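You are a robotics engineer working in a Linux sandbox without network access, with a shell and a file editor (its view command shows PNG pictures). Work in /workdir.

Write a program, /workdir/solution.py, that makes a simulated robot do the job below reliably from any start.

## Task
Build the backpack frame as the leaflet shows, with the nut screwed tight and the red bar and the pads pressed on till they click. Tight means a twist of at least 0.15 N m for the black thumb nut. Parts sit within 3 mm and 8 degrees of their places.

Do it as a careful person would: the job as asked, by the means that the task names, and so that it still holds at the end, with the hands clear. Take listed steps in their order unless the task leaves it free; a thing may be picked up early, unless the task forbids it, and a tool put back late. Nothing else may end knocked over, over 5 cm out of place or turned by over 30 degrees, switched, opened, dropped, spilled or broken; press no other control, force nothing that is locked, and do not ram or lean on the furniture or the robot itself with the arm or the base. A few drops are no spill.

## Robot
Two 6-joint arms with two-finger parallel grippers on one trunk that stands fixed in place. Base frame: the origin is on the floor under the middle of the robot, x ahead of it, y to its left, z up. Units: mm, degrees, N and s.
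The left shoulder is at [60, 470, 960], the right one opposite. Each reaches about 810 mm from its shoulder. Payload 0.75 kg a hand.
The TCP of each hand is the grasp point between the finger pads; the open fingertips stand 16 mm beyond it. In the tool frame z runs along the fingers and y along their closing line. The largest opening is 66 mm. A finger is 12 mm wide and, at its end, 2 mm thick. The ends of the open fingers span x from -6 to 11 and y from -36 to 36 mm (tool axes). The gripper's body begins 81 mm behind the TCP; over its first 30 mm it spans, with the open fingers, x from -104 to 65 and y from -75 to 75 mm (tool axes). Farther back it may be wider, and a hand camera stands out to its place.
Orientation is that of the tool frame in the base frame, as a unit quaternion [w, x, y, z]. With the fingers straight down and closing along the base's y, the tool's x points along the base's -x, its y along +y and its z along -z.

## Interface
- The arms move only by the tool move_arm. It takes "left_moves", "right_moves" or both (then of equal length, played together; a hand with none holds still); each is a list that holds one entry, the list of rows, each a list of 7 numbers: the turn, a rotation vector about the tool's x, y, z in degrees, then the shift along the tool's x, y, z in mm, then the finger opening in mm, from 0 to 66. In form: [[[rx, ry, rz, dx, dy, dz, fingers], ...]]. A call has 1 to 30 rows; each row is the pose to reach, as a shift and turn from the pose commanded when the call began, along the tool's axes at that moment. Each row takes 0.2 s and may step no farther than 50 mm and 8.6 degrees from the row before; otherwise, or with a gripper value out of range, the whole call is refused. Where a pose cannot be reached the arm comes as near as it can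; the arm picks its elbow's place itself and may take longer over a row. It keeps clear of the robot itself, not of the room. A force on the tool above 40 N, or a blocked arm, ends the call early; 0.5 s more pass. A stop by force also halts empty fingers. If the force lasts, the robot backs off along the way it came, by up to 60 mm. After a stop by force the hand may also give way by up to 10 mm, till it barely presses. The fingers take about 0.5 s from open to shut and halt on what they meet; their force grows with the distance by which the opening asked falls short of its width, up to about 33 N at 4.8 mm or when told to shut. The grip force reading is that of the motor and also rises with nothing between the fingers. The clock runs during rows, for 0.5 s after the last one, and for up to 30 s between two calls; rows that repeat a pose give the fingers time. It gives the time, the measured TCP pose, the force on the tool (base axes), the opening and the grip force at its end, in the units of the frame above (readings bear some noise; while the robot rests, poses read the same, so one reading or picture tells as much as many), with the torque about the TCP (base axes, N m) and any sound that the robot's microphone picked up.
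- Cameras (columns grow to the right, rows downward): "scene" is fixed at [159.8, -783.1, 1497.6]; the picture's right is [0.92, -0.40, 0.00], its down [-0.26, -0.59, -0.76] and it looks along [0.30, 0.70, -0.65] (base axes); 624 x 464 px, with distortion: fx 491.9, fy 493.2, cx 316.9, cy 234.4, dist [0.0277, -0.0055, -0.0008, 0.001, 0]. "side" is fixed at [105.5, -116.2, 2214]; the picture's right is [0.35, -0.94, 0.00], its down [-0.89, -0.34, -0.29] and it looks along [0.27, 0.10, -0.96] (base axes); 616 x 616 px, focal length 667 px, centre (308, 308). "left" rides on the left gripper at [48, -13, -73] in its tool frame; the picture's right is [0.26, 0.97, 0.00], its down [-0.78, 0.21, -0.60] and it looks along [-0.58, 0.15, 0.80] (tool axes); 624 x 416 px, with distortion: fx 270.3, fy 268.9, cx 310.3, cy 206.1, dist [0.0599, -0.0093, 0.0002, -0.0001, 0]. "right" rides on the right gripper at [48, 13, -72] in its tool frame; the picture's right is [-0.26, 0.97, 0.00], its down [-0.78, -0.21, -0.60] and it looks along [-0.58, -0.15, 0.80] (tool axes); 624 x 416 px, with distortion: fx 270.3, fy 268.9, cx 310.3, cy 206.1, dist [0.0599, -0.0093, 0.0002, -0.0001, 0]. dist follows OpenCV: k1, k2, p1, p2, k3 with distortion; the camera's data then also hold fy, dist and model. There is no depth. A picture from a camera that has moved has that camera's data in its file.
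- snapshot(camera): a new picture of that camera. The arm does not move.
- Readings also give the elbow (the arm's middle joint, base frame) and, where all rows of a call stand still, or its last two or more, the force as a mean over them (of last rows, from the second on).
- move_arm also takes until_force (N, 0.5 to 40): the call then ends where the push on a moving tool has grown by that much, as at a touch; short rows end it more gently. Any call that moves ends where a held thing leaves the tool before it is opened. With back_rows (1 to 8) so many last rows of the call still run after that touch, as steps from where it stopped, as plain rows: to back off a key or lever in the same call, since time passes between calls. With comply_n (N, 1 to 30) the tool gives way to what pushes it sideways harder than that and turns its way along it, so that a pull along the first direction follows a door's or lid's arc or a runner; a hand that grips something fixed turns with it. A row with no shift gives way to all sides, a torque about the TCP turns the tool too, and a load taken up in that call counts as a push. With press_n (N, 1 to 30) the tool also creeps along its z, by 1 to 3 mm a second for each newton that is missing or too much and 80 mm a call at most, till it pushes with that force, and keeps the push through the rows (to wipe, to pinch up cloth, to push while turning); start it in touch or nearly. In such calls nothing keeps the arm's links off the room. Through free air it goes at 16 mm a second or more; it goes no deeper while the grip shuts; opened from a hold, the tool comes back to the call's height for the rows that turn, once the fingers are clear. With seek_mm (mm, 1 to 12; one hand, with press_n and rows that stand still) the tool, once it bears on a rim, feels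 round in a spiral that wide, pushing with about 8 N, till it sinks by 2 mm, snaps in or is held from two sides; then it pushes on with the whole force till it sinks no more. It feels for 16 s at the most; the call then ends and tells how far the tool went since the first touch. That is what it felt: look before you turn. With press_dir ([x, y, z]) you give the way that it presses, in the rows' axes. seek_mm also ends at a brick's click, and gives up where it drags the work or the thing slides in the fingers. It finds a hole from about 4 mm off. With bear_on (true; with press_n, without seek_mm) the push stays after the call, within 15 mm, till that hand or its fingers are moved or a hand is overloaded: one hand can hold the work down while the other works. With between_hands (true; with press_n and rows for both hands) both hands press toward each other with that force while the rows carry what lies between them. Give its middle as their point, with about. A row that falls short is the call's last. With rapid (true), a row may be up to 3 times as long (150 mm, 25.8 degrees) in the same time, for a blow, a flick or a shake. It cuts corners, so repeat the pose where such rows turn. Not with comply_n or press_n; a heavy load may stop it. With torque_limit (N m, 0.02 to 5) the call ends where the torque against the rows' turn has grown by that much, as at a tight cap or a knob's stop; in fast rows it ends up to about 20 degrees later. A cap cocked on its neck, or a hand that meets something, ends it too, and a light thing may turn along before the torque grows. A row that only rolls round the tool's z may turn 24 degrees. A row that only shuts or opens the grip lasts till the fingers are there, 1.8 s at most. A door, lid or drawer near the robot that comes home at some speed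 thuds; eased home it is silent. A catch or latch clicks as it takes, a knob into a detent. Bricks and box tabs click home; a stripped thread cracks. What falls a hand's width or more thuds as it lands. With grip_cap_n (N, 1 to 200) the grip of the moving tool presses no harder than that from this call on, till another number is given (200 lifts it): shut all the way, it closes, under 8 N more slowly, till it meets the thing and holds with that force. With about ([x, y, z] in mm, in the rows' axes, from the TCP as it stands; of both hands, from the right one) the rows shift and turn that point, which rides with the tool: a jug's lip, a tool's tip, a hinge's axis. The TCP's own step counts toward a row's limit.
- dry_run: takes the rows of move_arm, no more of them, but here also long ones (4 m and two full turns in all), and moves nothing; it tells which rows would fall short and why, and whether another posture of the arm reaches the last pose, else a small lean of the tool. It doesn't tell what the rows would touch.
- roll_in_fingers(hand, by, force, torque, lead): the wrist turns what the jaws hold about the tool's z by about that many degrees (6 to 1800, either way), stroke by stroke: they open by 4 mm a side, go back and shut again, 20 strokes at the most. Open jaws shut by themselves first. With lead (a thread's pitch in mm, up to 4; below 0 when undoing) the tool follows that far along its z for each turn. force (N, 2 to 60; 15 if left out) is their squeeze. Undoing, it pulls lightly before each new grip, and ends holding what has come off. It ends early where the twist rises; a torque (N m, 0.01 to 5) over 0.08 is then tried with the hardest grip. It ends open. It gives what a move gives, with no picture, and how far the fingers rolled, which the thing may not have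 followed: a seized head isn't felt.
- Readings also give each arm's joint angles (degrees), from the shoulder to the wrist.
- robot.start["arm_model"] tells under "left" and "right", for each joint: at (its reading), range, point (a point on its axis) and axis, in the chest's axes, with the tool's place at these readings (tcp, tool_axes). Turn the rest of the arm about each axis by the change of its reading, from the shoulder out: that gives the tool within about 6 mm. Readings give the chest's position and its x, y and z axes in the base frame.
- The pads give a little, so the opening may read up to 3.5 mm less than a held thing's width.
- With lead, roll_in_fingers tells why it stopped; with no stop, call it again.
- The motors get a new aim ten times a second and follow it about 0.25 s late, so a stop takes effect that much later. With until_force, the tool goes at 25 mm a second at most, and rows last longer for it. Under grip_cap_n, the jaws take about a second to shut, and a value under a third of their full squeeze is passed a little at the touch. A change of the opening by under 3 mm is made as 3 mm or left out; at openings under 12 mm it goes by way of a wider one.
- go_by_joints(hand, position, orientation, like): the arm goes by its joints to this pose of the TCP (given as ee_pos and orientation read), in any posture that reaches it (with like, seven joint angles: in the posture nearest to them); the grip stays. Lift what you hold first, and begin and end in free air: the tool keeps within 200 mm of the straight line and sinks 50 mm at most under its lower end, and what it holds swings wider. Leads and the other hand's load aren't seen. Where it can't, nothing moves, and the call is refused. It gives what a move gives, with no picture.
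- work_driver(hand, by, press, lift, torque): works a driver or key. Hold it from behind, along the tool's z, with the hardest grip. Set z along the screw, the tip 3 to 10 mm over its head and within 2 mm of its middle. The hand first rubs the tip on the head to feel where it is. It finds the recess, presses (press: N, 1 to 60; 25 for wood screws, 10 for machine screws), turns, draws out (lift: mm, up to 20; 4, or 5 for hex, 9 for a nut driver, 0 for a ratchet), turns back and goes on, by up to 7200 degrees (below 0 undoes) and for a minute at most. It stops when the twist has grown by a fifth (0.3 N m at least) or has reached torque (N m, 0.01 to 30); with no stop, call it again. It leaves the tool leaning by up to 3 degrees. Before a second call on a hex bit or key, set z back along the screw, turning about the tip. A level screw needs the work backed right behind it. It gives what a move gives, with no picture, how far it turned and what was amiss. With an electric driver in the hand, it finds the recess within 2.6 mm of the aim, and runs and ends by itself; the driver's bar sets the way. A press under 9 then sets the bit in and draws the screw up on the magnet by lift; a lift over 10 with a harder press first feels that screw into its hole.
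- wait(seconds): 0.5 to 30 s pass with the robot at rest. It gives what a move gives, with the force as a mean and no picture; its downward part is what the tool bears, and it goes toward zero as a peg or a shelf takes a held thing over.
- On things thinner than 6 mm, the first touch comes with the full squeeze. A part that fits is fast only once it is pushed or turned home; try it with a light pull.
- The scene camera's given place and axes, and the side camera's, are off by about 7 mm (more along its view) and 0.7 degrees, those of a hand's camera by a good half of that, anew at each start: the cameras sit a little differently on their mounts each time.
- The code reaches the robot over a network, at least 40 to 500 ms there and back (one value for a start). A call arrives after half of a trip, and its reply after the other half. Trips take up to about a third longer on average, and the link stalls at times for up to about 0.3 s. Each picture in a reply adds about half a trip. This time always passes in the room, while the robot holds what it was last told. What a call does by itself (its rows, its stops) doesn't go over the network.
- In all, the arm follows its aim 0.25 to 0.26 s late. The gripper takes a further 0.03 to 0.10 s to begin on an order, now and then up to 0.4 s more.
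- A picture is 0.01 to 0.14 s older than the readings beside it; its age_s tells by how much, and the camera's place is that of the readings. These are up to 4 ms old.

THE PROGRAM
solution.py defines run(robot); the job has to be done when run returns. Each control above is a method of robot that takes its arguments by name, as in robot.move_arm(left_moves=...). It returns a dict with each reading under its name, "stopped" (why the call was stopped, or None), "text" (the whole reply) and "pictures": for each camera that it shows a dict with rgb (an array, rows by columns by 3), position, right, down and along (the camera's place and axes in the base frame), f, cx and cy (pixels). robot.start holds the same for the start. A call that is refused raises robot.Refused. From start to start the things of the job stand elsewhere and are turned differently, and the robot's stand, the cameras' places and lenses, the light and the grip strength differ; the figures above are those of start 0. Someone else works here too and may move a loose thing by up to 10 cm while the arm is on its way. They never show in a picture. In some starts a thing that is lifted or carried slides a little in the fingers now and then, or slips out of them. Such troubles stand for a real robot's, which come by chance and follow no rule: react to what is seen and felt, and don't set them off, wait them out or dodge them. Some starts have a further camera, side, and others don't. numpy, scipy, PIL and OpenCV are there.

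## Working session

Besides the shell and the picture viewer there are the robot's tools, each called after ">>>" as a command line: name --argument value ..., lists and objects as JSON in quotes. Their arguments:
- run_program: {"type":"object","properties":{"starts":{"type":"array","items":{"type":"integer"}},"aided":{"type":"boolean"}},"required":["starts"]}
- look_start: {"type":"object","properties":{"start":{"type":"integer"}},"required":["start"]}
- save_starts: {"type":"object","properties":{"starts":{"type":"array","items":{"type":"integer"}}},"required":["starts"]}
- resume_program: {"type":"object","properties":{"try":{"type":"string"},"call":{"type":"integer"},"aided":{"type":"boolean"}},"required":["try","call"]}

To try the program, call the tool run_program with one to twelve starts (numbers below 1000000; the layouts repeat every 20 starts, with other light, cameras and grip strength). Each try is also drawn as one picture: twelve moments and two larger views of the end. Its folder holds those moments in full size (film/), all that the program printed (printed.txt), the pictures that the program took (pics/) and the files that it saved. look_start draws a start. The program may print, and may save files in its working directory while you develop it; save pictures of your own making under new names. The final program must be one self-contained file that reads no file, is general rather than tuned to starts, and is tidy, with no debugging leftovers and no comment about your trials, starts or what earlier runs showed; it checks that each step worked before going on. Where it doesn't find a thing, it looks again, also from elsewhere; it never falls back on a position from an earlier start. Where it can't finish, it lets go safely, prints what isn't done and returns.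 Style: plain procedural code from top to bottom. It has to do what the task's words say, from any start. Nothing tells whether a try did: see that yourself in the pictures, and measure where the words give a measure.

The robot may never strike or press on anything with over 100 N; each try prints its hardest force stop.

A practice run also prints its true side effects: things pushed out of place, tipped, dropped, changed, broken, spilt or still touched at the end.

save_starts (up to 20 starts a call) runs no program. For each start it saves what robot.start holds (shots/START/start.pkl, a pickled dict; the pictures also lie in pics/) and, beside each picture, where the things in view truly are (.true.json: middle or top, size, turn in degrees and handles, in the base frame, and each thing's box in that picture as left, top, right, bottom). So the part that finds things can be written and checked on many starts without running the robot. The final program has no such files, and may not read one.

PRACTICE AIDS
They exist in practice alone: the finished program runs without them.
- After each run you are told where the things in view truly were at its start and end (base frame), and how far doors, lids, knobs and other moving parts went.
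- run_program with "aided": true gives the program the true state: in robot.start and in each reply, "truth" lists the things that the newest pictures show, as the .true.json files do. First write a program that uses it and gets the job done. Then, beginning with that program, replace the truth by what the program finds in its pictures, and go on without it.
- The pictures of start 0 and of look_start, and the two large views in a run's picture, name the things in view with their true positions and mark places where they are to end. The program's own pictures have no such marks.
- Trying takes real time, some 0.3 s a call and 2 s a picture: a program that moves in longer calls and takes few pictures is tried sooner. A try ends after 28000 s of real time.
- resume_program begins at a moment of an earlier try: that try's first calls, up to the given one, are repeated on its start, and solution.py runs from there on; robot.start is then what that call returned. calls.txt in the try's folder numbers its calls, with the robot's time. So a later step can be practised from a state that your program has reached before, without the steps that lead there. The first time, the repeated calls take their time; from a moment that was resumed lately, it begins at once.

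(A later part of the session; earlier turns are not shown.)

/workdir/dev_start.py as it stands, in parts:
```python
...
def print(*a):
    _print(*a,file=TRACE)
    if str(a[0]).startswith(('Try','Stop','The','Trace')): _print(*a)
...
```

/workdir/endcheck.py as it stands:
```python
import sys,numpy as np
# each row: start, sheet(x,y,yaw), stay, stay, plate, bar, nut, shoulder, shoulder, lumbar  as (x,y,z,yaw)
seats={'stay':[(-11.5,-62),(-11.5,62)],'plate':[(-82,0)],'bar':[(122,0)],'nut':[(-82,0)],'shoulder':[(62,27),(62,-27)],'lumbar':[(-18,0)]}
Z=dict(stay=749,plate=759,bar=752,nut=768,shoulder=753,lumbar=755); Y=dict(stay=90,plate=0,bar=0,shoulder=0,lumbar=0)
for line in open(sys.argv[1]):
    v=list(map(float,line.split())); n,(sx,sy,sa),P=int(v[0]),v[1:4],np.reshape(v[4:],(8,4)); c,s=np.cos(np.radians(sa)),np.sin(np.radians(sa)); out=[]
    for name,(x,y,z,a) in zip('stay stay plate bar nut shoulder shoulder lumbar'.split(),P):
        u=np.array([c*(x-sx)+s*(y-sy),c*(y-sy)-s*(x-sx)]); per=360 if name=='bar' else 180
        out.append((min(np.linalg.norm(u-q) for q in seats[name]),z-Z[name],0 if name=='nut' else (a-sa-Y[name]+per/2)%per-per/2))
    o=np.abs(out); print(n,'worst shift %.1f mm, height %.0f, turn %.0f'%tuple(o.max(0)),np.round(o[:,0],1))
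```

```bash
cd /workdir && cat src/80_steps.py
```

```text
# ---------------------------------------------------------------- sliding the sheet

def slide(robot, places):
    """Slides the sheet along a route, as far as one handle stays in reach."""
    runs = np.cumprod(handles_in_reach(places, 18), 0).sum(0)
    handle = hand_pose((HANDLES[runs.argmax()], HANDLE_SIDE, FINGERTIP[2] + 4), 0)
    make_way(robot, "left")
    travel(robot, "left", raised(sheet_pose() @ handle, 45), opening=66)
    if not see_sheet(look(robot, "left"), 2) or np.linalg.norm(sheet_place() - places[0]) > 6:
        search_sheet(robot, "left")
        return
    close_on(robot, "left", sheet_pose() @ handle, 32, 15, 20)
    fine = np.array([np.interp(np.arange(1, 2 * runs.max() - 1) / 2, np.arange(len(places)), column) for column in places.T]).T
    grip, z = inv(tool("left")) @ sheet_pose(), sheet_pose()[2, 3] + 1.5
    try:
        follow(robot, "left", [flat(x, y, z, yaw) @ handle for x, y, yaw in fine])
    finally:
        T = tool("left") @ grip
        WORLD["x"][[48, 49, 51]] = T[0, 3], T[1, 3], yaw_of(T)
        doubt_sheet(4, 2)
    set_fingers(robot, "left", 32)
    rise(robot, "left")
    set_fingers(robot, "left", 66)
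    if not see_sheet(look(robot, "left")):
        search_sheet(robot, "left")


def clear_the_way(robot, jobs):
    """Takes away the loose part that is most in the way of the sheet; a stay is kept in the hand."""
    name, seat = jobs[0]
    places = route_for(jobs, room_for_sheet([]))
    parts = [part for part in loose_parts() if not on_sheet(part) and not ARM[part["hand"]]["holds"]]
    if places is None or not parts:
        raise Trouble(f"the sheet cannot be brought into reach for the {name}")
    swept = list(spots(places, *footprint(SHEET, np.eye(4), 12).T))
    if name == "stay":
        swept.append(np.vstack([stay_lane(places[-1], pose((0, v, 0)) @ seat) for v in (-26, 26)]))
    room = room_in(painted(swept))
    part = min(parts, key=lambda part: np.percentile(room[painted([footprint(part, part["pose"])])], 10))
    if part["name"] == "stay":
        grip_stay(robot, part)
    else:
        pick(robot, part)
        see_held(look(robot, "left"), part)
        lay_down(robot, part, swept)


def bring_sheet(robot, jobs):
    """Sees to it that the sheet lies where the first of these jobs can be done."""
    for _ in range(8):
        around = [part for part in loose_parts() if not on_sheet(part)]
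        if suits(jobs[0], sheet_place(), room_for_sheet([part for part in around if part["name"] != "stay"]), 10):
            return
        places = route_for(jobs, room_for_sheet(around))
        if places is None:
            clear_the_way(robot, jobs)
        else:
            slide(robot, places)
    raise Trouble("the sheet does not come to where it is needed")


def put_sheet_back(robot):
    def away(places):
        x, y, yaw = np.moveaxis(places - WORLD["home"], -1, 0)
        return np.sqrt(x ** 2 + y ** 2 + (2 * wrap(yaw)) ** 2)

    for _ in range(4):
        places = route(room_for_sheet([]), lambda places: -40 * away(places)) if away(sheet_place()) > 20 else None
        if places is None or len(places) < 2:
            return
        slide(robot, places)


def nearest_loose(name, seat):
    return min((part for part in loose_parts() if part["name"] == name),
               key=lambda part: np.linalg.norm((part["pose"] - sheet_pose() @ seat)[:2, 3]))


def offset(part, seat):
    """How far a part is from its seat: shift and turn in the seat's frame."""
    return untwist(inv(sheet_pose() @ seat) @ place_of(part))


# ---------------------------------------------------------------- the stays

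LOOP_MOUTH = 22.0       # where along the sheet a stay's tip enters its loop
STAY_HOME = -136.5      # and where it meets the end of its pocket
AFLOAT = (0.3, 1.2, 1.2)     # the tip's height in successive pushes: too high it meets the loop, too low it drags the sheet


def stay_ends(part):
    """The tip and the rear end of a stay, in the sheet's frame."""
    return apply(inv(sheet_pose()) @ place_of(part), [(125, 0, 5), (-125, 0, 5)])


def in_channel(part):
    """Whether a stay has passed through one of the loops."""
    ends = stay_ends(part)
    return ends[:, 0].min() < 12 and (np.abs(np.abs(ends[:, 1]) - 62) < 9).all() and (ends[:, 2] < 12).all()


def stay_grasp(part):
    """The cost and the hand's pose for taking a stay near its rear end; the hand rolls round it where the wrist needs that."""
    choices = []
    for lean in range(STAY_LEAN, 0, -5):
        for roll in (0, -8, 8, -16, 16):
            G = levelled(part["pose"]) @ pose(R=turn((roll, 0, 0))) @ hand_pose((0, 0, 0), 0, lean)
            G[:3, 3] = apply(part["pose"], (-100, 0, 5)) + (part["tips"] - 5) * UP - G[:3, :3] @ (8.3, 0, FINGERTIP[2])
            points = finger_points(G, 30)
            lift = max(0, (ground(points) + 1 - points[:, 2]).max())
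            cost = (STAY_LEAN - lean) / 2 + abs(roll) / 8 + 2 * lift
            choices.append((cost if slack("right", G) > 0.5 else np.inf, raised(G, lift)))
    return min(choices, key=lambda choice: choice[0])


def look_at_stay(robot, part, along, turns):
    """A close view of a point of the stay, from the first of these directions that the right arm can manage."""
    target, yaw = apply(part["pose"], (along, 0, 5)), yaw_of(part["pose"])
    return next(filter(None, (look_at(robot, "right", target, 150, yaw + more) for more in turns)), None)


def grip_stay(robot, part):
    def handicap(T):
        if in_channel(part):
            return np.cos(np.radians(yaw_of(T) - yaw_of(sheet_pose())))
        return min(stay_grasp(dict(part, pose=T))[0], 99) - np.cos(np.radians(yaw_of(T) - bearing("right", T[:3, 3])))

    part["pose"] = min((part["pose"], part["pose"] @ flat(0, 0, 0, 180)), key=handicap)
    for along, turns in ((-105, (0, 20, -20)), (-90, (70, -70, 45, -45))):
        for _ in range(3):
            view = look_at_stay(robot, part, along, turns)
            if not view or look_again(view, part) <= 6:
                break
    level = flat(*part["pose"][:2, 3], part["lies"], yaw_of(part["pose"]))
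    off = untwist(inv(part["pose"]) @ level)
    if abs(off[2]) < 5 and np.linalg.norm(off[3:]) < 3.5:     # on its stand it lies more level than the pictures can tell
        part["pose"] = part["pose"] @ twist(0.65 * off)
    cost, G = stay_grasp(part)
    if cost == np.inf:
        raise Trouble("a stay is out of reach")
    travel(robot, "right", raised(G, 25), opening=30)
    close_on(robot, "right", G, 30, 10, 10)
    take(part)


def feeding(part, seat, tip, height=0.0):
    """The hand's pose that has the stay's tip at that point of its channel, dipping so that the fingers clear the sheet."""
    in_stay = pose((-125, 0, 0)) @ inv(part["pose"])
    along, _, above = apply(in_stay, (8.3, 0, FINGERTIP[2]))
    dip = np.clip(np.degrees((above - 0.9) / along), 0.4, 0.9)
    return sheet_pose() @ flat(tip, seat[1, 3], height, 180) @ pose(R=turn((0, dip, 0))) @ in_stay


def watch_stay(robot, part):
    """The left camera measures the held stay against the sheet; returns how far along the tip is."""
    view = look(robot, "left")
    check_sheet(view, 2)
    part["spread"] = spread_of(2, 2, 2, 0, 0.8, 1)
    adopt_part(part, fit_part(view, part))
    return stay_ends(part)[0, 0]


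def sight_tip(robot, part):
    """The held stay's sides hardly tell how it is pitched, but the left camera's sight of its tip does."""
    view, grip = look(robot, "left"), pose((-100, 0, 0))
    check_sheet(view, 2)
    part["spread"] = carried(spread_of(1.5, 2, 1.2, 0, 2.5, 1), inv(grip))
    pitches = [untwist(grip @ twist((0, 0, 0, 0, angle, 0)) @ inv(grip)) for angle in np.linspace(-4.5, 4.5, 8)]
    adopt_part(part, fit_part(view, part, stay_shape(75), pitches))


def post_watch(robot, seat):
    """Sets the left camera over the pocket, looking up the channel."""
    target, yaw = apply(sheet_pose(), (-140, 0.7 * seat[1, 3], 0)), yaw_of(sheet_pose())
    T = next((T for T in (vantage("left", target, 150, yaw + more) for more in (0, 20, -20)) if T is not None), None)
    if T is None:
        raise Trouble("the left camera cannot watch the stay")
    travel(robot, "left", T, opening=66)


def carry_stay(robot, part, goal):
    """Carries a stay across; its tip curves toward the robot as far as it takes to pass what stands behind the work."""
    rise(robot, "right")
    rod, poses = apply(part["pose"], np.linspace((125, 0, 5), (0, 0, 5), 6)), path("right", goal, 6)
    first, last = apply(tool("right"), rod[0]), apply(goal, rod[0])
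    t = np.arange(1, len(poses) + 1) / len(poses)

    def curved(bend):
        tips = first + np.outer(t, last - first) - np.outer(t * (1 - t) ** 2, (bend * np.linalg.norm(last - first), 0, 0))
        return [pose((tip - apply(T, rod[0])) * (1, 1, 0)) @ T for tip, T in zip(tips, poses)]

    def risk(T):
        return max(45 - at_cells(WORLD["room aloft"], apply(T, rod)[:, :2]).min(), -4 * slack("right", T), 0)

    follow(robot, "right", min(map(curved, (0, 0.4, -0.4, 0.8, 1.2, 1.6)), key=lambda way: sum(risk(T) ** 2 for T in way)))


def enter_loop(robot, part, seat):
    onward = -sheet_pose()[:3, 0]
    carry_stay(robot, part, feeding(part, seat, 50, CARRIED - sheet_pose()[2, 3]))
    see_held(look(robot, "right"), part)
    for _ in range(3):
        before = feeding(part, seat, 45, 4)
        settle(robot, "right", before, point=apply(part["pose"], (125, 0, 5)), side=1.5)
        view = look(robot, "right")
        adopt_sheet(fit_sheet(view))
        see_held(view, part)
        sight_tip(robot, part)
        if np.linalg.norm(stay_ends(part)[0] - (45, seat[1, 3], 9)) < 5:
            break
    settle(robot, "right", feeding(part, seat, 35, AFLOAT[0]), point=apply(part["pose"], (125, 0, 5)), side=1, onward=onward)
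    for height in AFLOAT:
        move(robot, "right", feeding(part, seat, -5, height), 5)
        tip = watch_stay(robot, part)
        if tip < 10:
            return
        if tip > LOOP_MOUTH - 2:
            break
    move(robot, "right", feeding(part, seat, 50, height), 7)
    raise Mishap("the stay missed its loop")


def insert_stay(robot, name, seat):
    part = ARM["right"]["holds"] or nearest_loose(name, seat)
    post_watch(robot, seat)
    if part["state"] == "loose":
        grip_stay(robot, part)
    if not in_channel(part):
        if slack("right", feeding(part, seat, STAY_HOME)) < -2:
            raise Mishap("the sheet lies too far off for this grip")
        enter_loop(robot, part, seat)
    for tip, beyond, step in ((-52, 0, 7), (-98, 0, 7), (STAY_HOME, 4, 4), (STAY_HOME, 4, 2)):
        if stay_ends(part)[0, 0] > tip + 1.2:
            move(robot, "right", feeding(part, seat, tip - beyond), step)
            watch_stay(robot, part)
    release(robot, part)
    view = look_at_stay(robot, part, -135, (0, 20, -20)) or look(robot, "right")
    check_sheet(view, 1.5)
    look_again(view, part)
    if not in_channel(part) or stay_ends(part)[0, 0] > STAY_HOME + 1.8:
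        raise Mishap("the stay is not home in its pocket")
    part.update(state="fitted", pose=seat)


def pinch_stay(robot, seat):
    """Shuts the handier hand on a fitted stay; returns that hand."""
    holds = [(hand, hand_pose((along, seat[1, 3], 3.5), yaw, lean) @ pose(-FINGERTIP)) for hand, along, yaw, lean in STAY_HOLDS]
    hand, grasp = max(holds, key=lambda hold: min(slack(hold[0], sheet_pose() @ hold[1]), 6))
    make_way(robot, hand)
    travel(robot, hand, raised(sheet_pose() @ grasp, 45), opening=66)
    check_sheet(look(robot, hand), 2)
    close_on(robot, hand, sheet_pose() @ grasp, 28, 0, 10)
    check_sheet(look(robot, hand), 2)
    return hand


def push_stay_home(robot, name, seat):
    """Work on the nut shakes the stays back, and their ends no longer show: slides one on till it takes the sheet along."""
    hand = pinch_stay(robot, seat)
    afloat, channel = raised(tool(hand), 0.5), sheet_pose() @ seat
    for way in range(5, 26, 5):
        before = inv(sheet_pose()) @ tool(hand)
        move(robot, hand, pose(way * channel[:3, 0]) @ afloat, 2)
        check_sheet(look(robot, hand), 3)
        slid, taken_along = (before - inv(sheet_pose()) @ tool(hand))[0, 3], (inv(channel) @ sheet_pose() @ seat)[0, 3]
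        if slid < 1.2 and taken_along > 2:
            set_fingers(robot, hand, 28)
            rise(robot, hand)
            return
    raise Mishap("the stay does not meet the end of its pocket")


# ---------------------------------------------------------------- the bar, the plate and the pads

def over(part, seat, height):
    """The left hand's pose that holds the part so high above its seat."""
    X = pose(part["pose"][:3, 3], FINGERS_DOWN) if part["name"] == "nut" else part["pose"]
    return raised(sheet_pose() @ seat, height) @ inv(X)


def see_both(robot, part, seat):
    """Measures the sheet and the held part in one picture; returns how far that moved the part's aim."""
    before, view = offset(part, seat), look(robot, "left")
    check_sheet(view)
    shown = see_held(view, part)
    if seat_cost(part, seat, part["pose"]) == np.inf:
        raise Awkward(f"the {part['name']} sits badly in the fingers")
    change = offset(part, seat) - before
    return np.linalg.norm(change[:3]) + 0.3 * np.linalg.norm(change[3:]) if shown else np.inf


def fetch(robot, name, seat):
    """Brings a part over its seat; returns it, and the seat turned the way it will take it."""
    part = ARM["left"]["holds"] or nearest_loose(name, seat)
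    if part["state"] == "loose":
        pick(robot, part, seat)
    part["tries"] += 1
    if part["tries"] > 3:
        raise Awkward(f"the {name} does not go on from this grip")
    if not see_held(look(robot, "left"), part):
        raise Awkward(f"the {name} does not show in the fingers")
    cost, seat = min(((seat_cost(part, way, part["pose"]), way) for way in seats_for(part, seat)), key=lambda choice: choice[0])
    if cost == np.inf:
        raise Awkward(f"the {name} cannot be fitted as it is held")
    travel(robot, "left", over(part, seat, CARRIED - (sheet_pose() @ seat)[2, 3]))
    see_both(robot, part, seat)
    return part, seat


def lower(robot, part, seat, heights, end, step=3.0):
    """Lines the part up by eye at each of these heights above its seat, then lowers it straight to the height end."""
    for height in heights:
        for _ in range(3):
            settle(robot, "left", over(part, seat, height), point=part["pose"][:3, 3])
            if see_both(robot, part, seat) < 2.5:
                break
    settle(robot, "left", over(part, seat, heights[-1]), point=part["pose"][:3, 3], side=0.35)
    WORLD["heard"] = ""
    go_on(robot, "left", over(part, seat, heights[-1]), over(part, seat, end), step)


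def clicked():
    return "snap" in WORLD["heard"] or "click" in WORLD["heard"]


def press_on(robot, name, seat):
    part, seat = fetch(robot, name, seat)
    lower(robot, part, seat, (16,) if name == "bar" else (12.5,), 0)
    resting = ARM["left"]["command"]
    try:
        for force in (19, 27):
            push = bearing_down("left", force)
            send(robot, "left", [resting + share * push for share in (0.25, 0.5, 0.75, 1, 1, 1, 0.5, 0)])
            if clicked():
                break
    except Mishap:
        if not clicked():
            raise
    doubt_sheet(3, 1.5)
    if not clicked():
        raise Mishap(f"the {name} did not click")
    try:
        release(robot, part, "fitted")
    finally:
        part["pose"] = seat


def seated(robot, part, seat):
    """Measures a part that was let go over its seat; returns its offset."""
    view = look(robot, "left")
    check_sheet(view, 1.5)
    if not adopt_part(part, fit_part(view, part), 0.5) or np.linalg.norm(offset(part, seat)[:2]) > 3:
        forget(part)
        raise Mishap(f"the {part['name']} is not on its seat")
    return offset(part, seat)


def lay_plate(robot, name, seat):
    part, seat = fetch(robot, name, seat)
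    lower(robot, part, seat, (20, 9), -1)
    if offset(part, seat)[2] > 2.2:
        raise Mishap("the plate did not drop over its key")
    release(robot, part, "fitted")
    set_fingers(robot, "left", 66)
    off = seated(robot, part, seat)
    if off[2] > 2.2 or np.linalg.norm(off[3:]) > 7:
        forget(part)
        raise Mishap("the plate does not lie flat on its key")


# ---------------------------------------------------------------- the nut

# Twists as read at the wrist, in N m.  Both leave the 0.15 that is asked for after the joint's friction;
# the lower one counts where the fingers slide round the nut before they reach the higher.
TIGHT, SLIDING = 0.28, 0.23
ROLL = np.eye(6)[5]
EASING = (33, 33, 30, 27, 24, 21)     # openings on the way to a grip that does not jolt the sheet


def turn_nut(robot, force, stride, hold=NUT_HOLD):
    """One stroke about the nut's axis, pressing down so that the sheet stays put; returns whether the nut felt tight."""
    arm, push, felt = ARM["left"], bearing_down("left", force), [0.0]
    send(robot, "left", [arm["command"] + push / 2, arm["command"] + push])
    while max(felt) < TIGHT and np.sum(np.array(felt) > SLIDING) < 2 and arm["command"][5] < NUT_STROKE[1] - 5:
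        step = min(stride / 2 if felt[-1] > TIGHT / 2 else stride, NUT_STROKE[1] - arm["command"][5])
        axis, angles = forward("left", arm["command"]) @ pose(hold), np.linspace(0, step, int(step / 8) + 2)[1:]
        send(robot, "left", [joints("left", axis @ flat(0, 0, 0, angle) @ pose(-hold)) for angle in angles], rest=2)
        felt.append(-arm["torque"] @ forward("left", arm["read"])[:3, 2])
        if arm["width"] < 20:
            raise Mishap("the fingers slid off the nut")
    send(robot, "left", [arm["command"] - push + ROLL * (arm["read"] - arm["command"])])
    return max(felt) > SLIDING


def spin_to(robot, reading):
    """Turns the last joint of the left arm alone."""
    way = reading - ARM["left"]["command"][5]
    rows = int(abs(way) / 22) + 1
    send(robot, "left", ARM["left"]["command"] + np.outer(np.arange(1, rows + 1) / rows * way, ROLL))


def nut_grasp(part, seat, reading):
    """The hand round the nut on its stud, with the fingertips clear of the plate."""
    height = max(offset(part, seat)[2] + 2, 5.5)
    return raised(sheet_pose() @ wound(seat, reading) @ hand_pose((0, 0, 0), 0) @ pose(-NUT_HOLD), height)


def measure_nut(robot, part, seat):
    """Lets go of the nut and returns how high it still stands above its seat."""
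    set_fingers(robot, "left", 44)
    grasp = nut_grasp(part, seat, lookout(seat))
    if np.linalg.norm((grasp - tool("left"))[:2, 3]) > 7 or tool("left")[2, 3] > grasp[2, 3] + 15:
        travel(robot, "left", raised(grasp, 15))
    else:
        move(robot, "left", raised(tool("left"), grasp[2, 3] + 6 - tool("left")[2, 3]), 5)
        spin_to(robot, lookout(seat))
    part["spread"] = spread_of(0.7, 0.7, 2.5, 0.5, 0.5, 0)
    return seated(robot, part, seat)[2]


def start_nut(robot, part, seat):
    """Sets the nut over the tip of its stud and gives it a first turn."""
    fetch(robot, "nut", seat)
    spin_to(robot, NUT_STROKE[0])
    lower(robot, part, wound(seat, NUT_STROKE[0]), (15,), 5.5, step=1.0)
    see_both(robot, part, seat)
    if offset(part, seat)[2] > 8.5 or np.linalg.norm(offset(part, seat)[:2]) > 1.7:
        raise Mishap("the nut did not slip over its stud")
    ARM["left"]["holds"], hold = None, part["pose"][:3, 3]
    part.update(state="fitted", pose=raised(seat, 7.5))
    turn_nut(robot, 4, 300, hold)


def screw_nut(robot, name, seat):
    part = next(part for part in WORLD["parts"] if part["name"] == name)
    if part["state"] != "fitted":
        start_nut(robot, part, seat)
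    heights, tight = [], 0
    while tight < 2:
        heights.append(measure_nut(robot, part, seat))
        if len(heights) > 4 and heights[-1] > heights[-5] - 0.8:
            if heights[-1] > 6:
                part.update(state="loose", pose=place_of(part))
            raise Mishap("the nut does not run down its thread")
        spin_to(robot, NUT_STROKE[0])
        close_on(robot, "left", nut_grasp(part, seat, NUT_STROKE[0]), 44, 0, part["size"][1], EASING)
        if heights[-1] > 2.2:
            turn_nut(robot, 4, 300)
        else:
            tight = tight + 1 if turn_nut(robot, 12, 10 if tight else 20) else 0
    set_fingers(robot, "left", 44)
    rise(robot, "left")
```

```bash
cd /workdir && sed -n 1,125p src/30_shapes.py && cat src/90_run.py && cat e062.txt | head -3 && python endcheck.py e062.txt && python endcheck.py e063.txt
```

```text
# ---------------------------------------------------------------- shapes

def ring(a, b, r, z, at=(0, 0)):
    """Corners of a rounded a x b rectangle at height z."""
    arc = np.radians(np.linspace(0, 90, 7)) if r > 0 else np.zeros(1)
    corners = [np.c_[sx * (a / 2 - r) + r * np.cos(arc + k * np.pi / 2), sy * (b / 2 - r) + r * np.sin(arc + k * np.pi / 2)]
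               for k, (sx, sy) in enumerate(((1, 1), (-1, 1), (-1, -1), (1, -1)))]
    return np.c_[np.vstack(corners) + at, np.full(4 * len(arc), z)]


def disc(d, z, at=(0, 0), n=24):
    w = np.arange(n) * 2 * np.pi / n
    return np.c_[at[0] + d / 2 * np.cos(w), at[1] + d / 2 * np.sin(w), np.full(n, z)]


def solid(look, *rings, unseen=None):
    """A convex piece; look names the contrast at its outline, unseen picks edges that show none."""
    V = np.vstack(rings)
    hull = ConvexHull(V)
    faces = hull.equations[:, :3]
    pairs = [(np.delete(tri, k), faces[[i, j]]) for i, (tri, beside) in enumerate(zip(hull.simplices, hull.neighbors))
             for k, j in enumerate(beside) if j > i and faces[i] @ faces[j] < 0.99999]
    ends, normals = np.array([p[0] for p in pairs]), np.array([p[1] for p in pairs])
    keep = ~unseen(V[ends]) if unseen else np.ones(len(ends), bool)
    return dict(look=look, V=V, ends=ends[keep], normals=normals[keep], planes=np.unique(hull.equations.round(5), axis=0))


def box(look, a, b, low, high, at=(0, 0), r=0, unseen=None):
    return solid(look, ring(a, b, r, low, at), ring(a, b, r, high, at), unseen=unseen)


def mark(look, V):
    """A flat figure on a top face."""
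    V = np.asarray(V, float)
    ends = np.c_[np.arange(len(V)), np.roll(np.arange(len(V)), -1)]
    ends = ends[np.linalg.norm(V[ends[:, 1]] - V[ends[:, 0]], axis=1) > 1e-6]
    out = np.cross(V[ends[:, 1]] - V[ends[:, 0]], UP)
    return dict(look=look, V=V, ends=ends, out=out / np.linalg.norm(out, axis=1, keepdims=True))


def sheet_shape():
    """Origin in the middle of the top face, x toward the pegs."""
    def sill(E):
        return (np.abs(E[:, :, 2]).max(1) < 0.01) & (np.abs(E[:, 0, 0] - E[:, 1, 0]) < 0.01)

    shape = [mark("light", ring(300, 180, 22, 0)), box("dark", 7.6, 29.9, 0, 6.9, (-18, 0)),
             solid("dark", disc(32, 0, (-82, 0)), disc(32, 13.1, (-82, 0))),
             solid(None, disc(17, 13, (-82, 0), 8), disc(9, 28, (-82, 0), 8))]
    for s in (-1, 1):
        peg = (122, 28 * s)
        shape += [box("dark", 28.9, 19.3, 0, 15, (-126.6, 62 * s), unseen=sill),
                  box("dark", 21.8, 19.3, 0, 15, (11, 62 * s), unseen=sill), box("dark", 29.9, 7.6, 0, 6.9, (62, 27 * s)),
                  solid("dark", disc(6.9, 0, peg, 12), disc(6.9, 9.6, peg, 12), disc(4.8, 11, peg, 12))]
    return shape


def finger(opening, side, back):
    """Corners of one finger from its tip to the tool's z = back."""
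    tip = np.array([[-1.67, 0, 15.7], [8.28, 0, 15.7], [8.28, 1.78, 15.7], [-1.67, 1.78, 15.7]])
    far = np.array([[-14.21, 3.42, -20], [15.52, 3.42, -20], [15.52, 17.19, -20], [-14.21, 17.19, -20]])
    return (np.vstack([tip, tip + (15.7 - back) / 35.7 * (far - tip)]) + (0, opening / 2, 0)) * (1, side, 1)


def knuckle(opening, side):
    a = np.radians(np.arange(-30, 121, 15))
    x, z = np.r_[13.5 + 15 * np.cos(a), 22.5, -15, -15], np.r_[-52.5 + 15 * np.sin(a), -75, -75, -52.5]
    return np.vstack([np.c_[x, np.full(len(x), side * (opening / 2 + y)), z] for y in (14, 26)])


def stay_shape(cut=-np.inf):
    """The whole rod, or its tip from x = cut on."""
    rings = [disc(d, max(x, cut), (0, 5), 16)[:, [2, 0, 1]] for d, x in ((6.8, -125), (9.55, -121.8), (9.55, 121.8), (6.8, 125))]
    return [solid("copper", *rings, unseen=lambda E: E[:, :, 0].max(1) <= cut)]


def bar_shape():
    """The arrow points along -y."""
    top = np.vstack([ring(155.8, 33.9, 0, 16)[:2], ring(155.8, 33.9, 4.5, 16)[14:]])
    return [mark("red", top), mark("white", [(0, -10.6, 16), (15.9, 9.9, 16), (-15.9, 9.9, 16)]), box(None, 154, 32, 0, 15.9)]


def plate_shape():
    slots = [mark("hole", ring(6.25, 26, 0, 5, (x, 0))) for x in (-66, 66)]
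    return [box("teal", 169.3, 47.5, 0, 5, r=18), mark("hole", ring(15.3, 15.3, 0, 5))] + slots


def nut_shape():
    return [solid("black", disc(25.1, 0.3), disc(25.1, 10.7), disc(23, 11.7)), mark("dark", disc(8.5, 11.7, n=12))]


def pad(a, b, height, r, edge):
    """What all pads share, with the shape and the top face for these measures."""
    levels = ((1.9, 0), (0, 2.8), (0, height - edge), (0.3 * edge, height - 0.3 * edge), (edge, height))
    return dict(shape=[solid("foam", *[ring(a - 2 * inset, b - 2 * inset, r - inset, z) for inset, z in levels])],
                top=mark("darker", ring(a - 0.3 * edge, b - 0.3 * edge, r - 0.15 * edge, height - edge / 2)),
                corner=10, colour="dark", hand="left", lies=747)


# Each kind of part has its origin in the middle of its underside and x along its length.
# lies: the usual height of the underside; tips: how far above the underside the fingertips take it.
KINDS = {
    "stay": dict(shape=stay_shape(), size=(250, 10, 10), corner=0, colour="copper", count=2, hand="right", lies=756, tips=1.5),
    "bar": dict(shape=bar_shape(), size=(156, 34, 16), corner=2, colour="red", count=1, hand="left", lies=747, tips=5),
    "plate": dict(shape=plate_shape(), size=(170, 48, 5), corner=18, colour="teal", count=1, hand="left", lies=755, tips=-3),
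    "lumbar pad": dict(pad(73.8, 46.0, 21.6, 10.0, 3.4), size=(74, 46, 22), count=1, tips=6),
    "shoulder pad": dict(pad(65.3, 31.3, 17.4, 9.5, 2.3), size=(66, 32, 18), count=2, tips=5),
    "nut": dict(shape=nut_shape(), size=(25, 25, 12), corner=12.5, colour="dark", count=1, hand="left", lies=746, tips=3.5),
}
# The turn of a round part about its own axis cannot be seen.
UNSEEN_TURN = {"stay": 3, "nut": 5}
SHEET = dict(shape=sheet_shape(), size=(300, 180, 3), corner=22, colour="sheet", lies=740)


# ---------------------------------------------------------------- the whole job

# The leaflet's order: each part, and its seat in the sheet's frame.
CHANNELS = (flat(-11.5, -62, 0, 180), flat(-11.5, 62, 0, 180))
JOBS = (*(("stay", seat) for seat in CHANNELS), ("bar", flat(122, 0, 0, 90)), ("plate", flat(-82, 0, 13, 90)),
        ("nut", flat(-82, 0, 19, 0)), *(("stay's last push", seat) for seat in CHANNELS),
        ("lumbar pad", flat(-18, 0, 0, 90)), ("shoulder pad", flat(62, 27, 0, 0)), ("shoulder pad", flat(62, -27, 0, 0)))
STEPS = {"stay": insert_stay, "bar": press_on, "plate": lay_plate, "nut": screw_nut, "stay's last push": push_stay_home,
         "lumbar pad": press_on, "shoulder pad": press_on}


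def draw_back(robot):
    """Lifts both hands clear after a mishap; a part that is still held well stays in the fingers."""
    for hand in HANDS:
        arm = ARM[hand]
        part = arm["holds"]
        if part and arm["width"] < part["gripped"] - 4:
            forget(part)
        elif part and part["name"] == "stay" and in_channel(part):
            release(robot, part)
        if not arm["holds"] and arm["opening"] == 0:
            set_fingers(robot, hand, min(arm["width"] + 12, 66))
        rise(robot, hand)


def find_missing(robot):
    """Searches for whatever was not where it was expected."""
    if WORLD.pop("sheet lost", False):
        search_sheet(robot, "right" if ARM["left"]["holds"] else "left")
    for name in lacking(KINDS):
        make_way(robot, KINDS[name]["hand"])
        survey(robot, KINDS[name]["hand"], [name], WORLD["last seen " + name])


def fit_next(robot, jobs):
    name, seat = jobs[0]
    find_missing(robot)
    if not ARM["left"]["holds"]:
        bring_sheet(robot, jobs)
    if name != "stay":
        make_way(robot, "left")
    try:
        STEPS[name](robot, name, seat)
    except Awkward:
        lay_down(robot, ARM["left"]["holds"])
        raise


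def persist(robot, step, *arguments):
    """Does a step, drawing back and trying again after each mishap."""
    for attempt in range(10):
        try:
            if attempt:
                draw_back(robot)
            return step(robot, *arguments)
        except (Mishap, robot.Refused, ValueError) as mishap:
            print(f"Trying again: {mishap}")
    raise Trouble("a step failed again and again")


def withdraw(robot):
    """Lays down whatever is still held and takes the hands away."""
    draw_back(robot)
    for hand in HANDS:
        if ARM[hand]["holds"]:
            lay_down(robot, ARM[hand]["holds"])
        park(robot, hand)


def run(robot):
    done = 0
    try:
        persist(robot, look_round)
        for done in range(len(JOBS)):
            persist(robot, fit_next, JOBS[done:])
        done = len(JOBS)
        persist(robot, put_sheet_back)
        print("The frame is built.")
    except Trouble as trouble:
        print(f"Stopped, as {trouble}. Not done: {', '.join(name for name, _ in JOBS[done:]) or 'putting the sheet back'}.")
    try:
        persist(robot, withdraw)
    except Trouble as trouble:
        print(f"The hands could not be cleared, as {trouble}.")
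1000 516 29 -90 454 40 749 -180 579 41 749 -180 516 112 759 -90 517 -93 752 -90 516 111 768 0 543 -32 753 90 489 -33 753 -90 516 47 755 90
1001 526 34 -87 464 42 749 -177 587 49 749 -177 521 116 759 92 532 -88 752 -87 522 116 768 0 556 -27 753 -87 502 -29 753 -87 525 52 755 -87
1002 466 24 -91 404 36 749 179 528 33 749 179 468 106 759 -92 463 -98 752 -91 468 106 768 0 492 -39 753 89 438 -37 753 89 467 42 755 -91
1000 worst shift 1.1 mm, height 0, turn 0 [0.5 1.1 1.  1.  0.  1.  0.  0. ]
1001 worst shift 0.7 mm, height 0, turn 1 [0.6 0.4 0.7 0.4 0.3 0.5 0.4 0.1]
1002 worst shift 1.4 mm, height 0, turn 1 [0.6 1.4 0.6 0.9 0.6 0.5 0.5 0.7]
1003 worst shift 1.7 mm, height 0, turn 0 [1.5 1.7 1.3 0.9 0.7 0.5 0.4 0.1]
1004 worst shift 1.0 mm, height 0, turn 1 [0.5 0.5 1.  1.  1.  1.  1.  0. ]
1005 worst shift 2.0 mm, height 0, turn 1 [0.5 2.  1.1 0.1 0.4 0.5 0.5 0.3]
1006 worst shift 1.4 mm, height 0, turn 1 [1.1 1.1 1.4 0.  1.  1.  0.  1. ]
1007 worst shift 0.7 mm, height 0, turn 1 [0.4 0.5 0.7 0.4 0.7 0.4 0.5 0.1]
1008 worst shift 1.7 mm, height 0, turn 1 [1.7 1.4 1.1 0.3 0.9 0.2 0.1 0.6]
1009 worst shift 1.3 mm, height 0, turn 1 [1.3 0.5 0.6 0.9 0.6 1.  1.1 0.3]
1010 worst shift 2.5 mm, height 0, turn 1 [2.5 0.5 1.  0.  1.  0.  0.  0. ]
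1011 worst shift 1.3 mm, height 0, turn 1 [0.5 1.3 0.4 0.9 1.1 1.  1.1 0.3]
1012 worst shift 2.5 mm, height 0, turn 1 [2.5 0.5 0.  1.  0.  0.  0.  0. ]
1013 worst shift 1.1 mm, height 0, turn 1 [0.4 1.  1.1 0.6 0.1 0.8 0.8 0. ]
1014 worst shift 1.3 mm, height 0, turn 0 [1.3 0.4 0.3 0.6 0.3 0.5 0.3 0.3]
1015 worst shift 1.1 mm, height 0, turn 1 [1.1 1.1 1.  1.  0.  1.  1.  0. ]
1016 worst shift 2.7 mm, height 0, turn 1 [2.7 1.5 1.3 1.3 1.3 1.2 1.5 1.1]
1017 worst shift 1.8 mm, height 0, turn 1 [1.8 0.5 0.3 1.4 0.3 1.3 1.3 0.1]
1018 worst shift 1.2 mm, height 0, turn 1 [0.6 1.  0.4 1.1 0.4 1.2 1.2 0.7]
1019 worst shift 1.2 mm, height 0, turn 1 [0.6 0.6 0.4 1.1 0.4 1.2 1.2 0.3]
```

```bash
cd /workdir && python - <<'E'
import cv2,glob,numpy as np
fs=sorted(glob.glob('runs/069_start1022/pics/*_left.png'))
print([f.split('/')[-1][:3] for f in fs])
E
sed -n 1,5p runs/069_start1022/calls.txt; wc -l runs/069_start1022/calls.txt
```

```text
['000', '021', '023', '026', '029', '032', '036', '038', '041', '043', '083', '088', '092', '094', '096', '099', '107', '116', '139', '143', '145', '147', '149', '158', '168', '171', '179', '182', '188', '203', '209', '212', '215', '220', '230', '233', '238', '240', '244', '248', '257', '270', '285', '299', '312', '329', '342', '367', '388', '406', '412', '414', '416', '441', '448', '450', '453', '464', '470', '472', '477', '488', '495', '497', '500', '511', '520']
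1 1.7 s go_by_joints
2 3.7 s move_arm
3 4.8 s go_by_joints
4 7.0 s move_arm
5 7.3 s snapshot
468 runs/069_start1022/calls.txt
```

```bash
cd /workdir && python - <<'E'
import cv2,glob,numpy as np
names=['244','248','257','270','285','299','312','329','342','367','388','406','412','414','416','441','448','520']
ims=[]
for n in names:
    im=cv2.imread(f'runs/069_start1022/pics/{n}_left.png'); im=cv2.resize(im,(468,312)); cv2.putText(im,n,(5,20),0,0.7,(0,255,255),2); ims.append(im)
rows=[np.hstack(ims[i:i+3]) for i in range(0,18,3)]
cv2.imwrite('v_a.png',np.vstack(rows[:3])); cv2.imwrite('v_b.png',np.vstack(rows[3:]))
E
```

```text
(no output)
```

View /workdir/v_a.png

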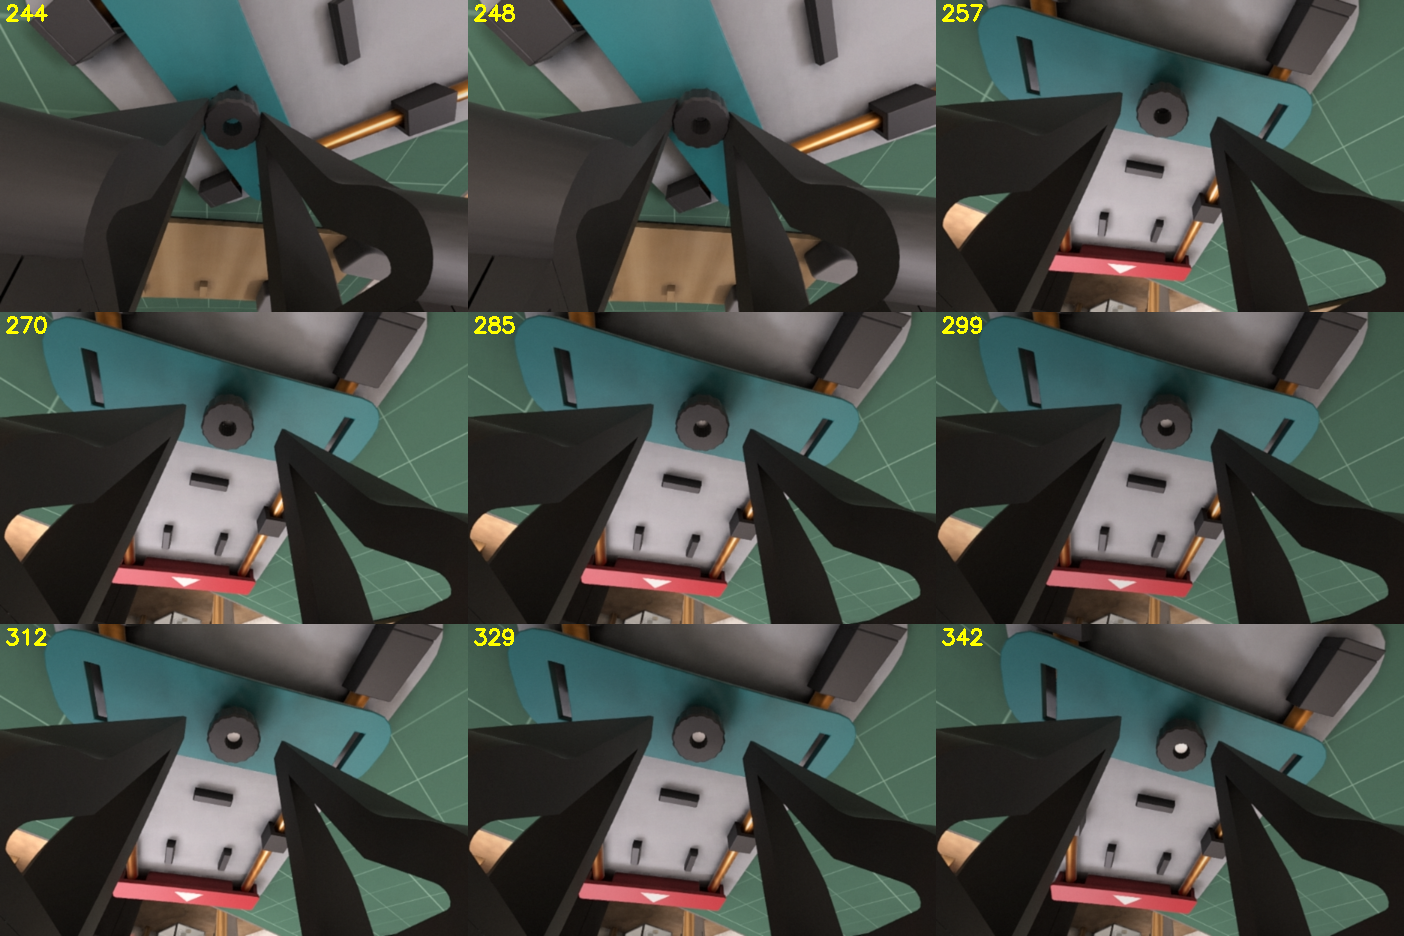

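View /workdir/v_b.png

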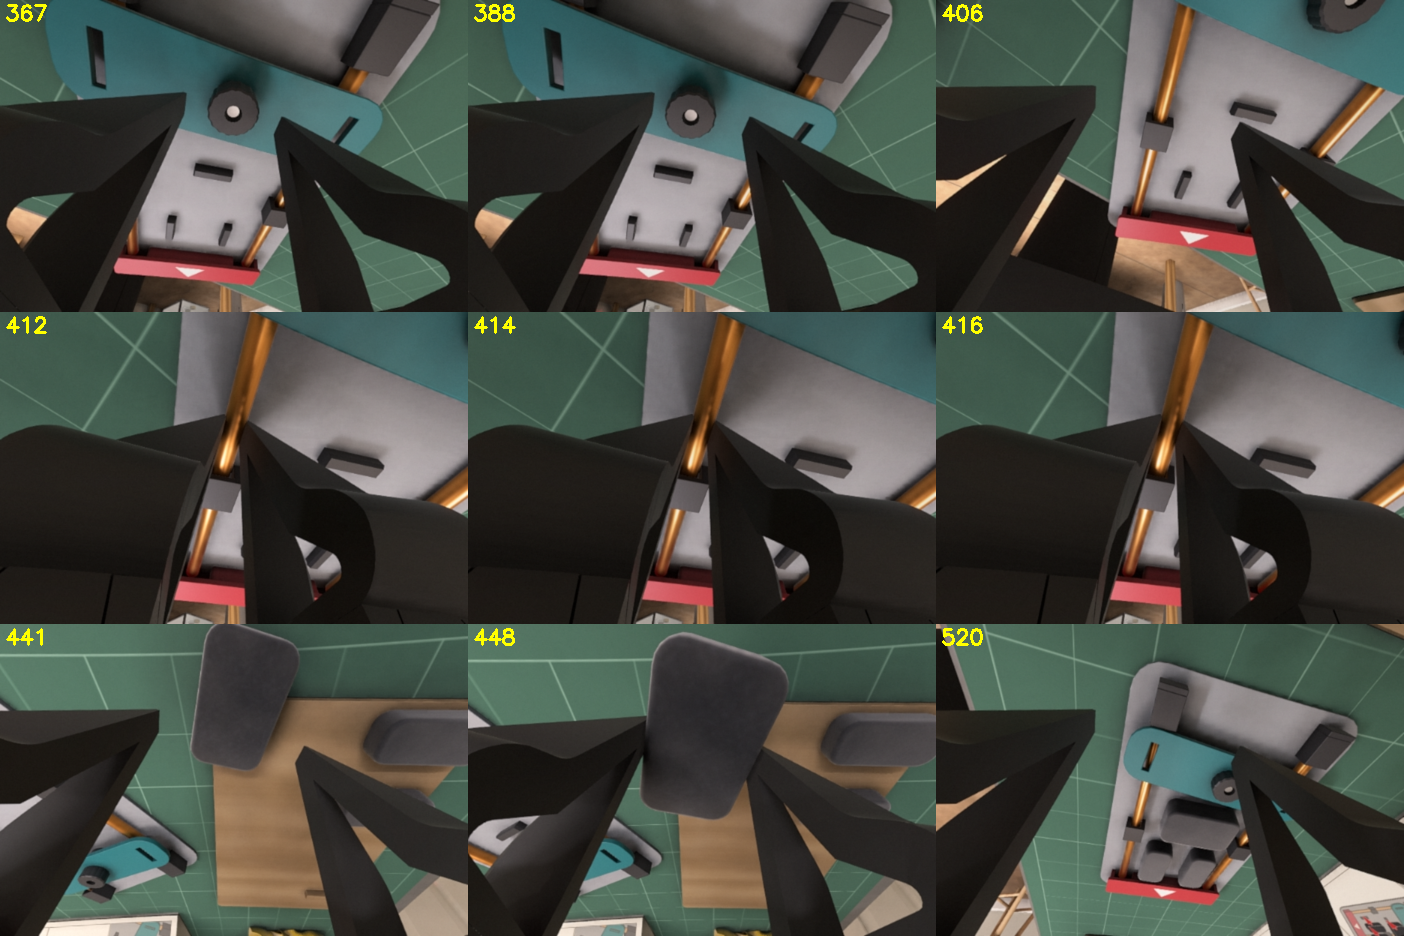

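```bash
cd /workdir && sed -n 300,392p runs/069_start1022/calls.txt | tr '\n' ';' ; echo; cat none.py | head -80; grep -n -i "nut" runs/067_start245/printed.txt | head -60
```

```text
300 646.8 s move_arm;301 648.0 s move_arm;302 650.9 s move_arm;303 652.4 s move_arm;304 654.3 s move_arm;305 656.2 s move_arm;306 658.0 s move_arm;307 659.9 s move_arm;308 661.8 s move_arm;309 663.6 s move_arm;310 665.4 s move_arm;311 667.3 s move_arm;312 669.2 s move_arm;313 671.0 s move_arm;314 672.8 s move_arm;315 674.7 s move_arm;316 676.6 s move_arm;317 677.8 s move_arm;318 679.6 s move_arm;319 681.4 s move_arm;320 682.8 s move_arm;321 683.1 s snapshot;322 686.7 s move_arm;323 689.0 s move_arm;324 691.3 s move_arm;325 693.5 s move_arm;326 695.7 s move_arm;327 696.9 s move_arm;328 699.6 s move_arm;329 701.0 s move_arm;330 702.9 s move_arm;331 704.8 s move_arm;332 706.6 s move_arm;333 708.5 s move_arm;334 710.3 s move_arm;335 712.1 s move_arm;336 713.8 s move_arm;337 715.0 s move_arm;338 716.9 s move_arm;339 718.4 s move_arm;340 720.4 s move_arm;341 720.8 s snapshot;342 724.4 s move_arm;343 726.6 s move_arm;344 728.9 s move_arm;345 731.1 s move_arm;346 732.4 s move_arm;347 735.0 s move_arm;348 736.4 s move_arm;349 738.1 s move_arm;350 739.7 s move_arm;351 741.1 s move_arm;352 742.4 s move_arm;353 744.3 s move_arm;354 746.3 s move_arm;355 753.2 s move_arm;356 755.4 s move_arm;357 756.8 s move_arm;358 757.2 s snapshot;359 759.5 s move_arm;360 761.8 s move_arm;361 764.0 s move_arm;362 765.3 s move_arm;363 766.7 s move_arm;364 767.0 s snapshot;365 768.9 s move_arm;366 769.2 s snapshot;367 771.5 s move_arm;368 771.9 s snapshot;369 774.3 s move_arm;370 776.8 s move_arm;371 783.2 s move_arm;372 787.9 s move_arm;373 789.3 s move_arm;374 789.6 s snapshot;375 791.9 s move_arm;376 794.1 s move_arm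;377 796.4 s move_arm;378 798.6 s move_arm;379 800.9 s move_arm;380 803.2 s move_arm;381 805.5 s move_arm;382 806.7 s move_arm;383 808.2 s move_arm;384 808.5 s snapshot;385 810.4 s move_arm;386 810.8 s snapshot;387 813.0 s move_arm;388 815.4 s move_arm;389 819.8 s move_arm;390 822.8 s move_arm;391 824.2 s move_arm;392 824.5 s snapshot;
```

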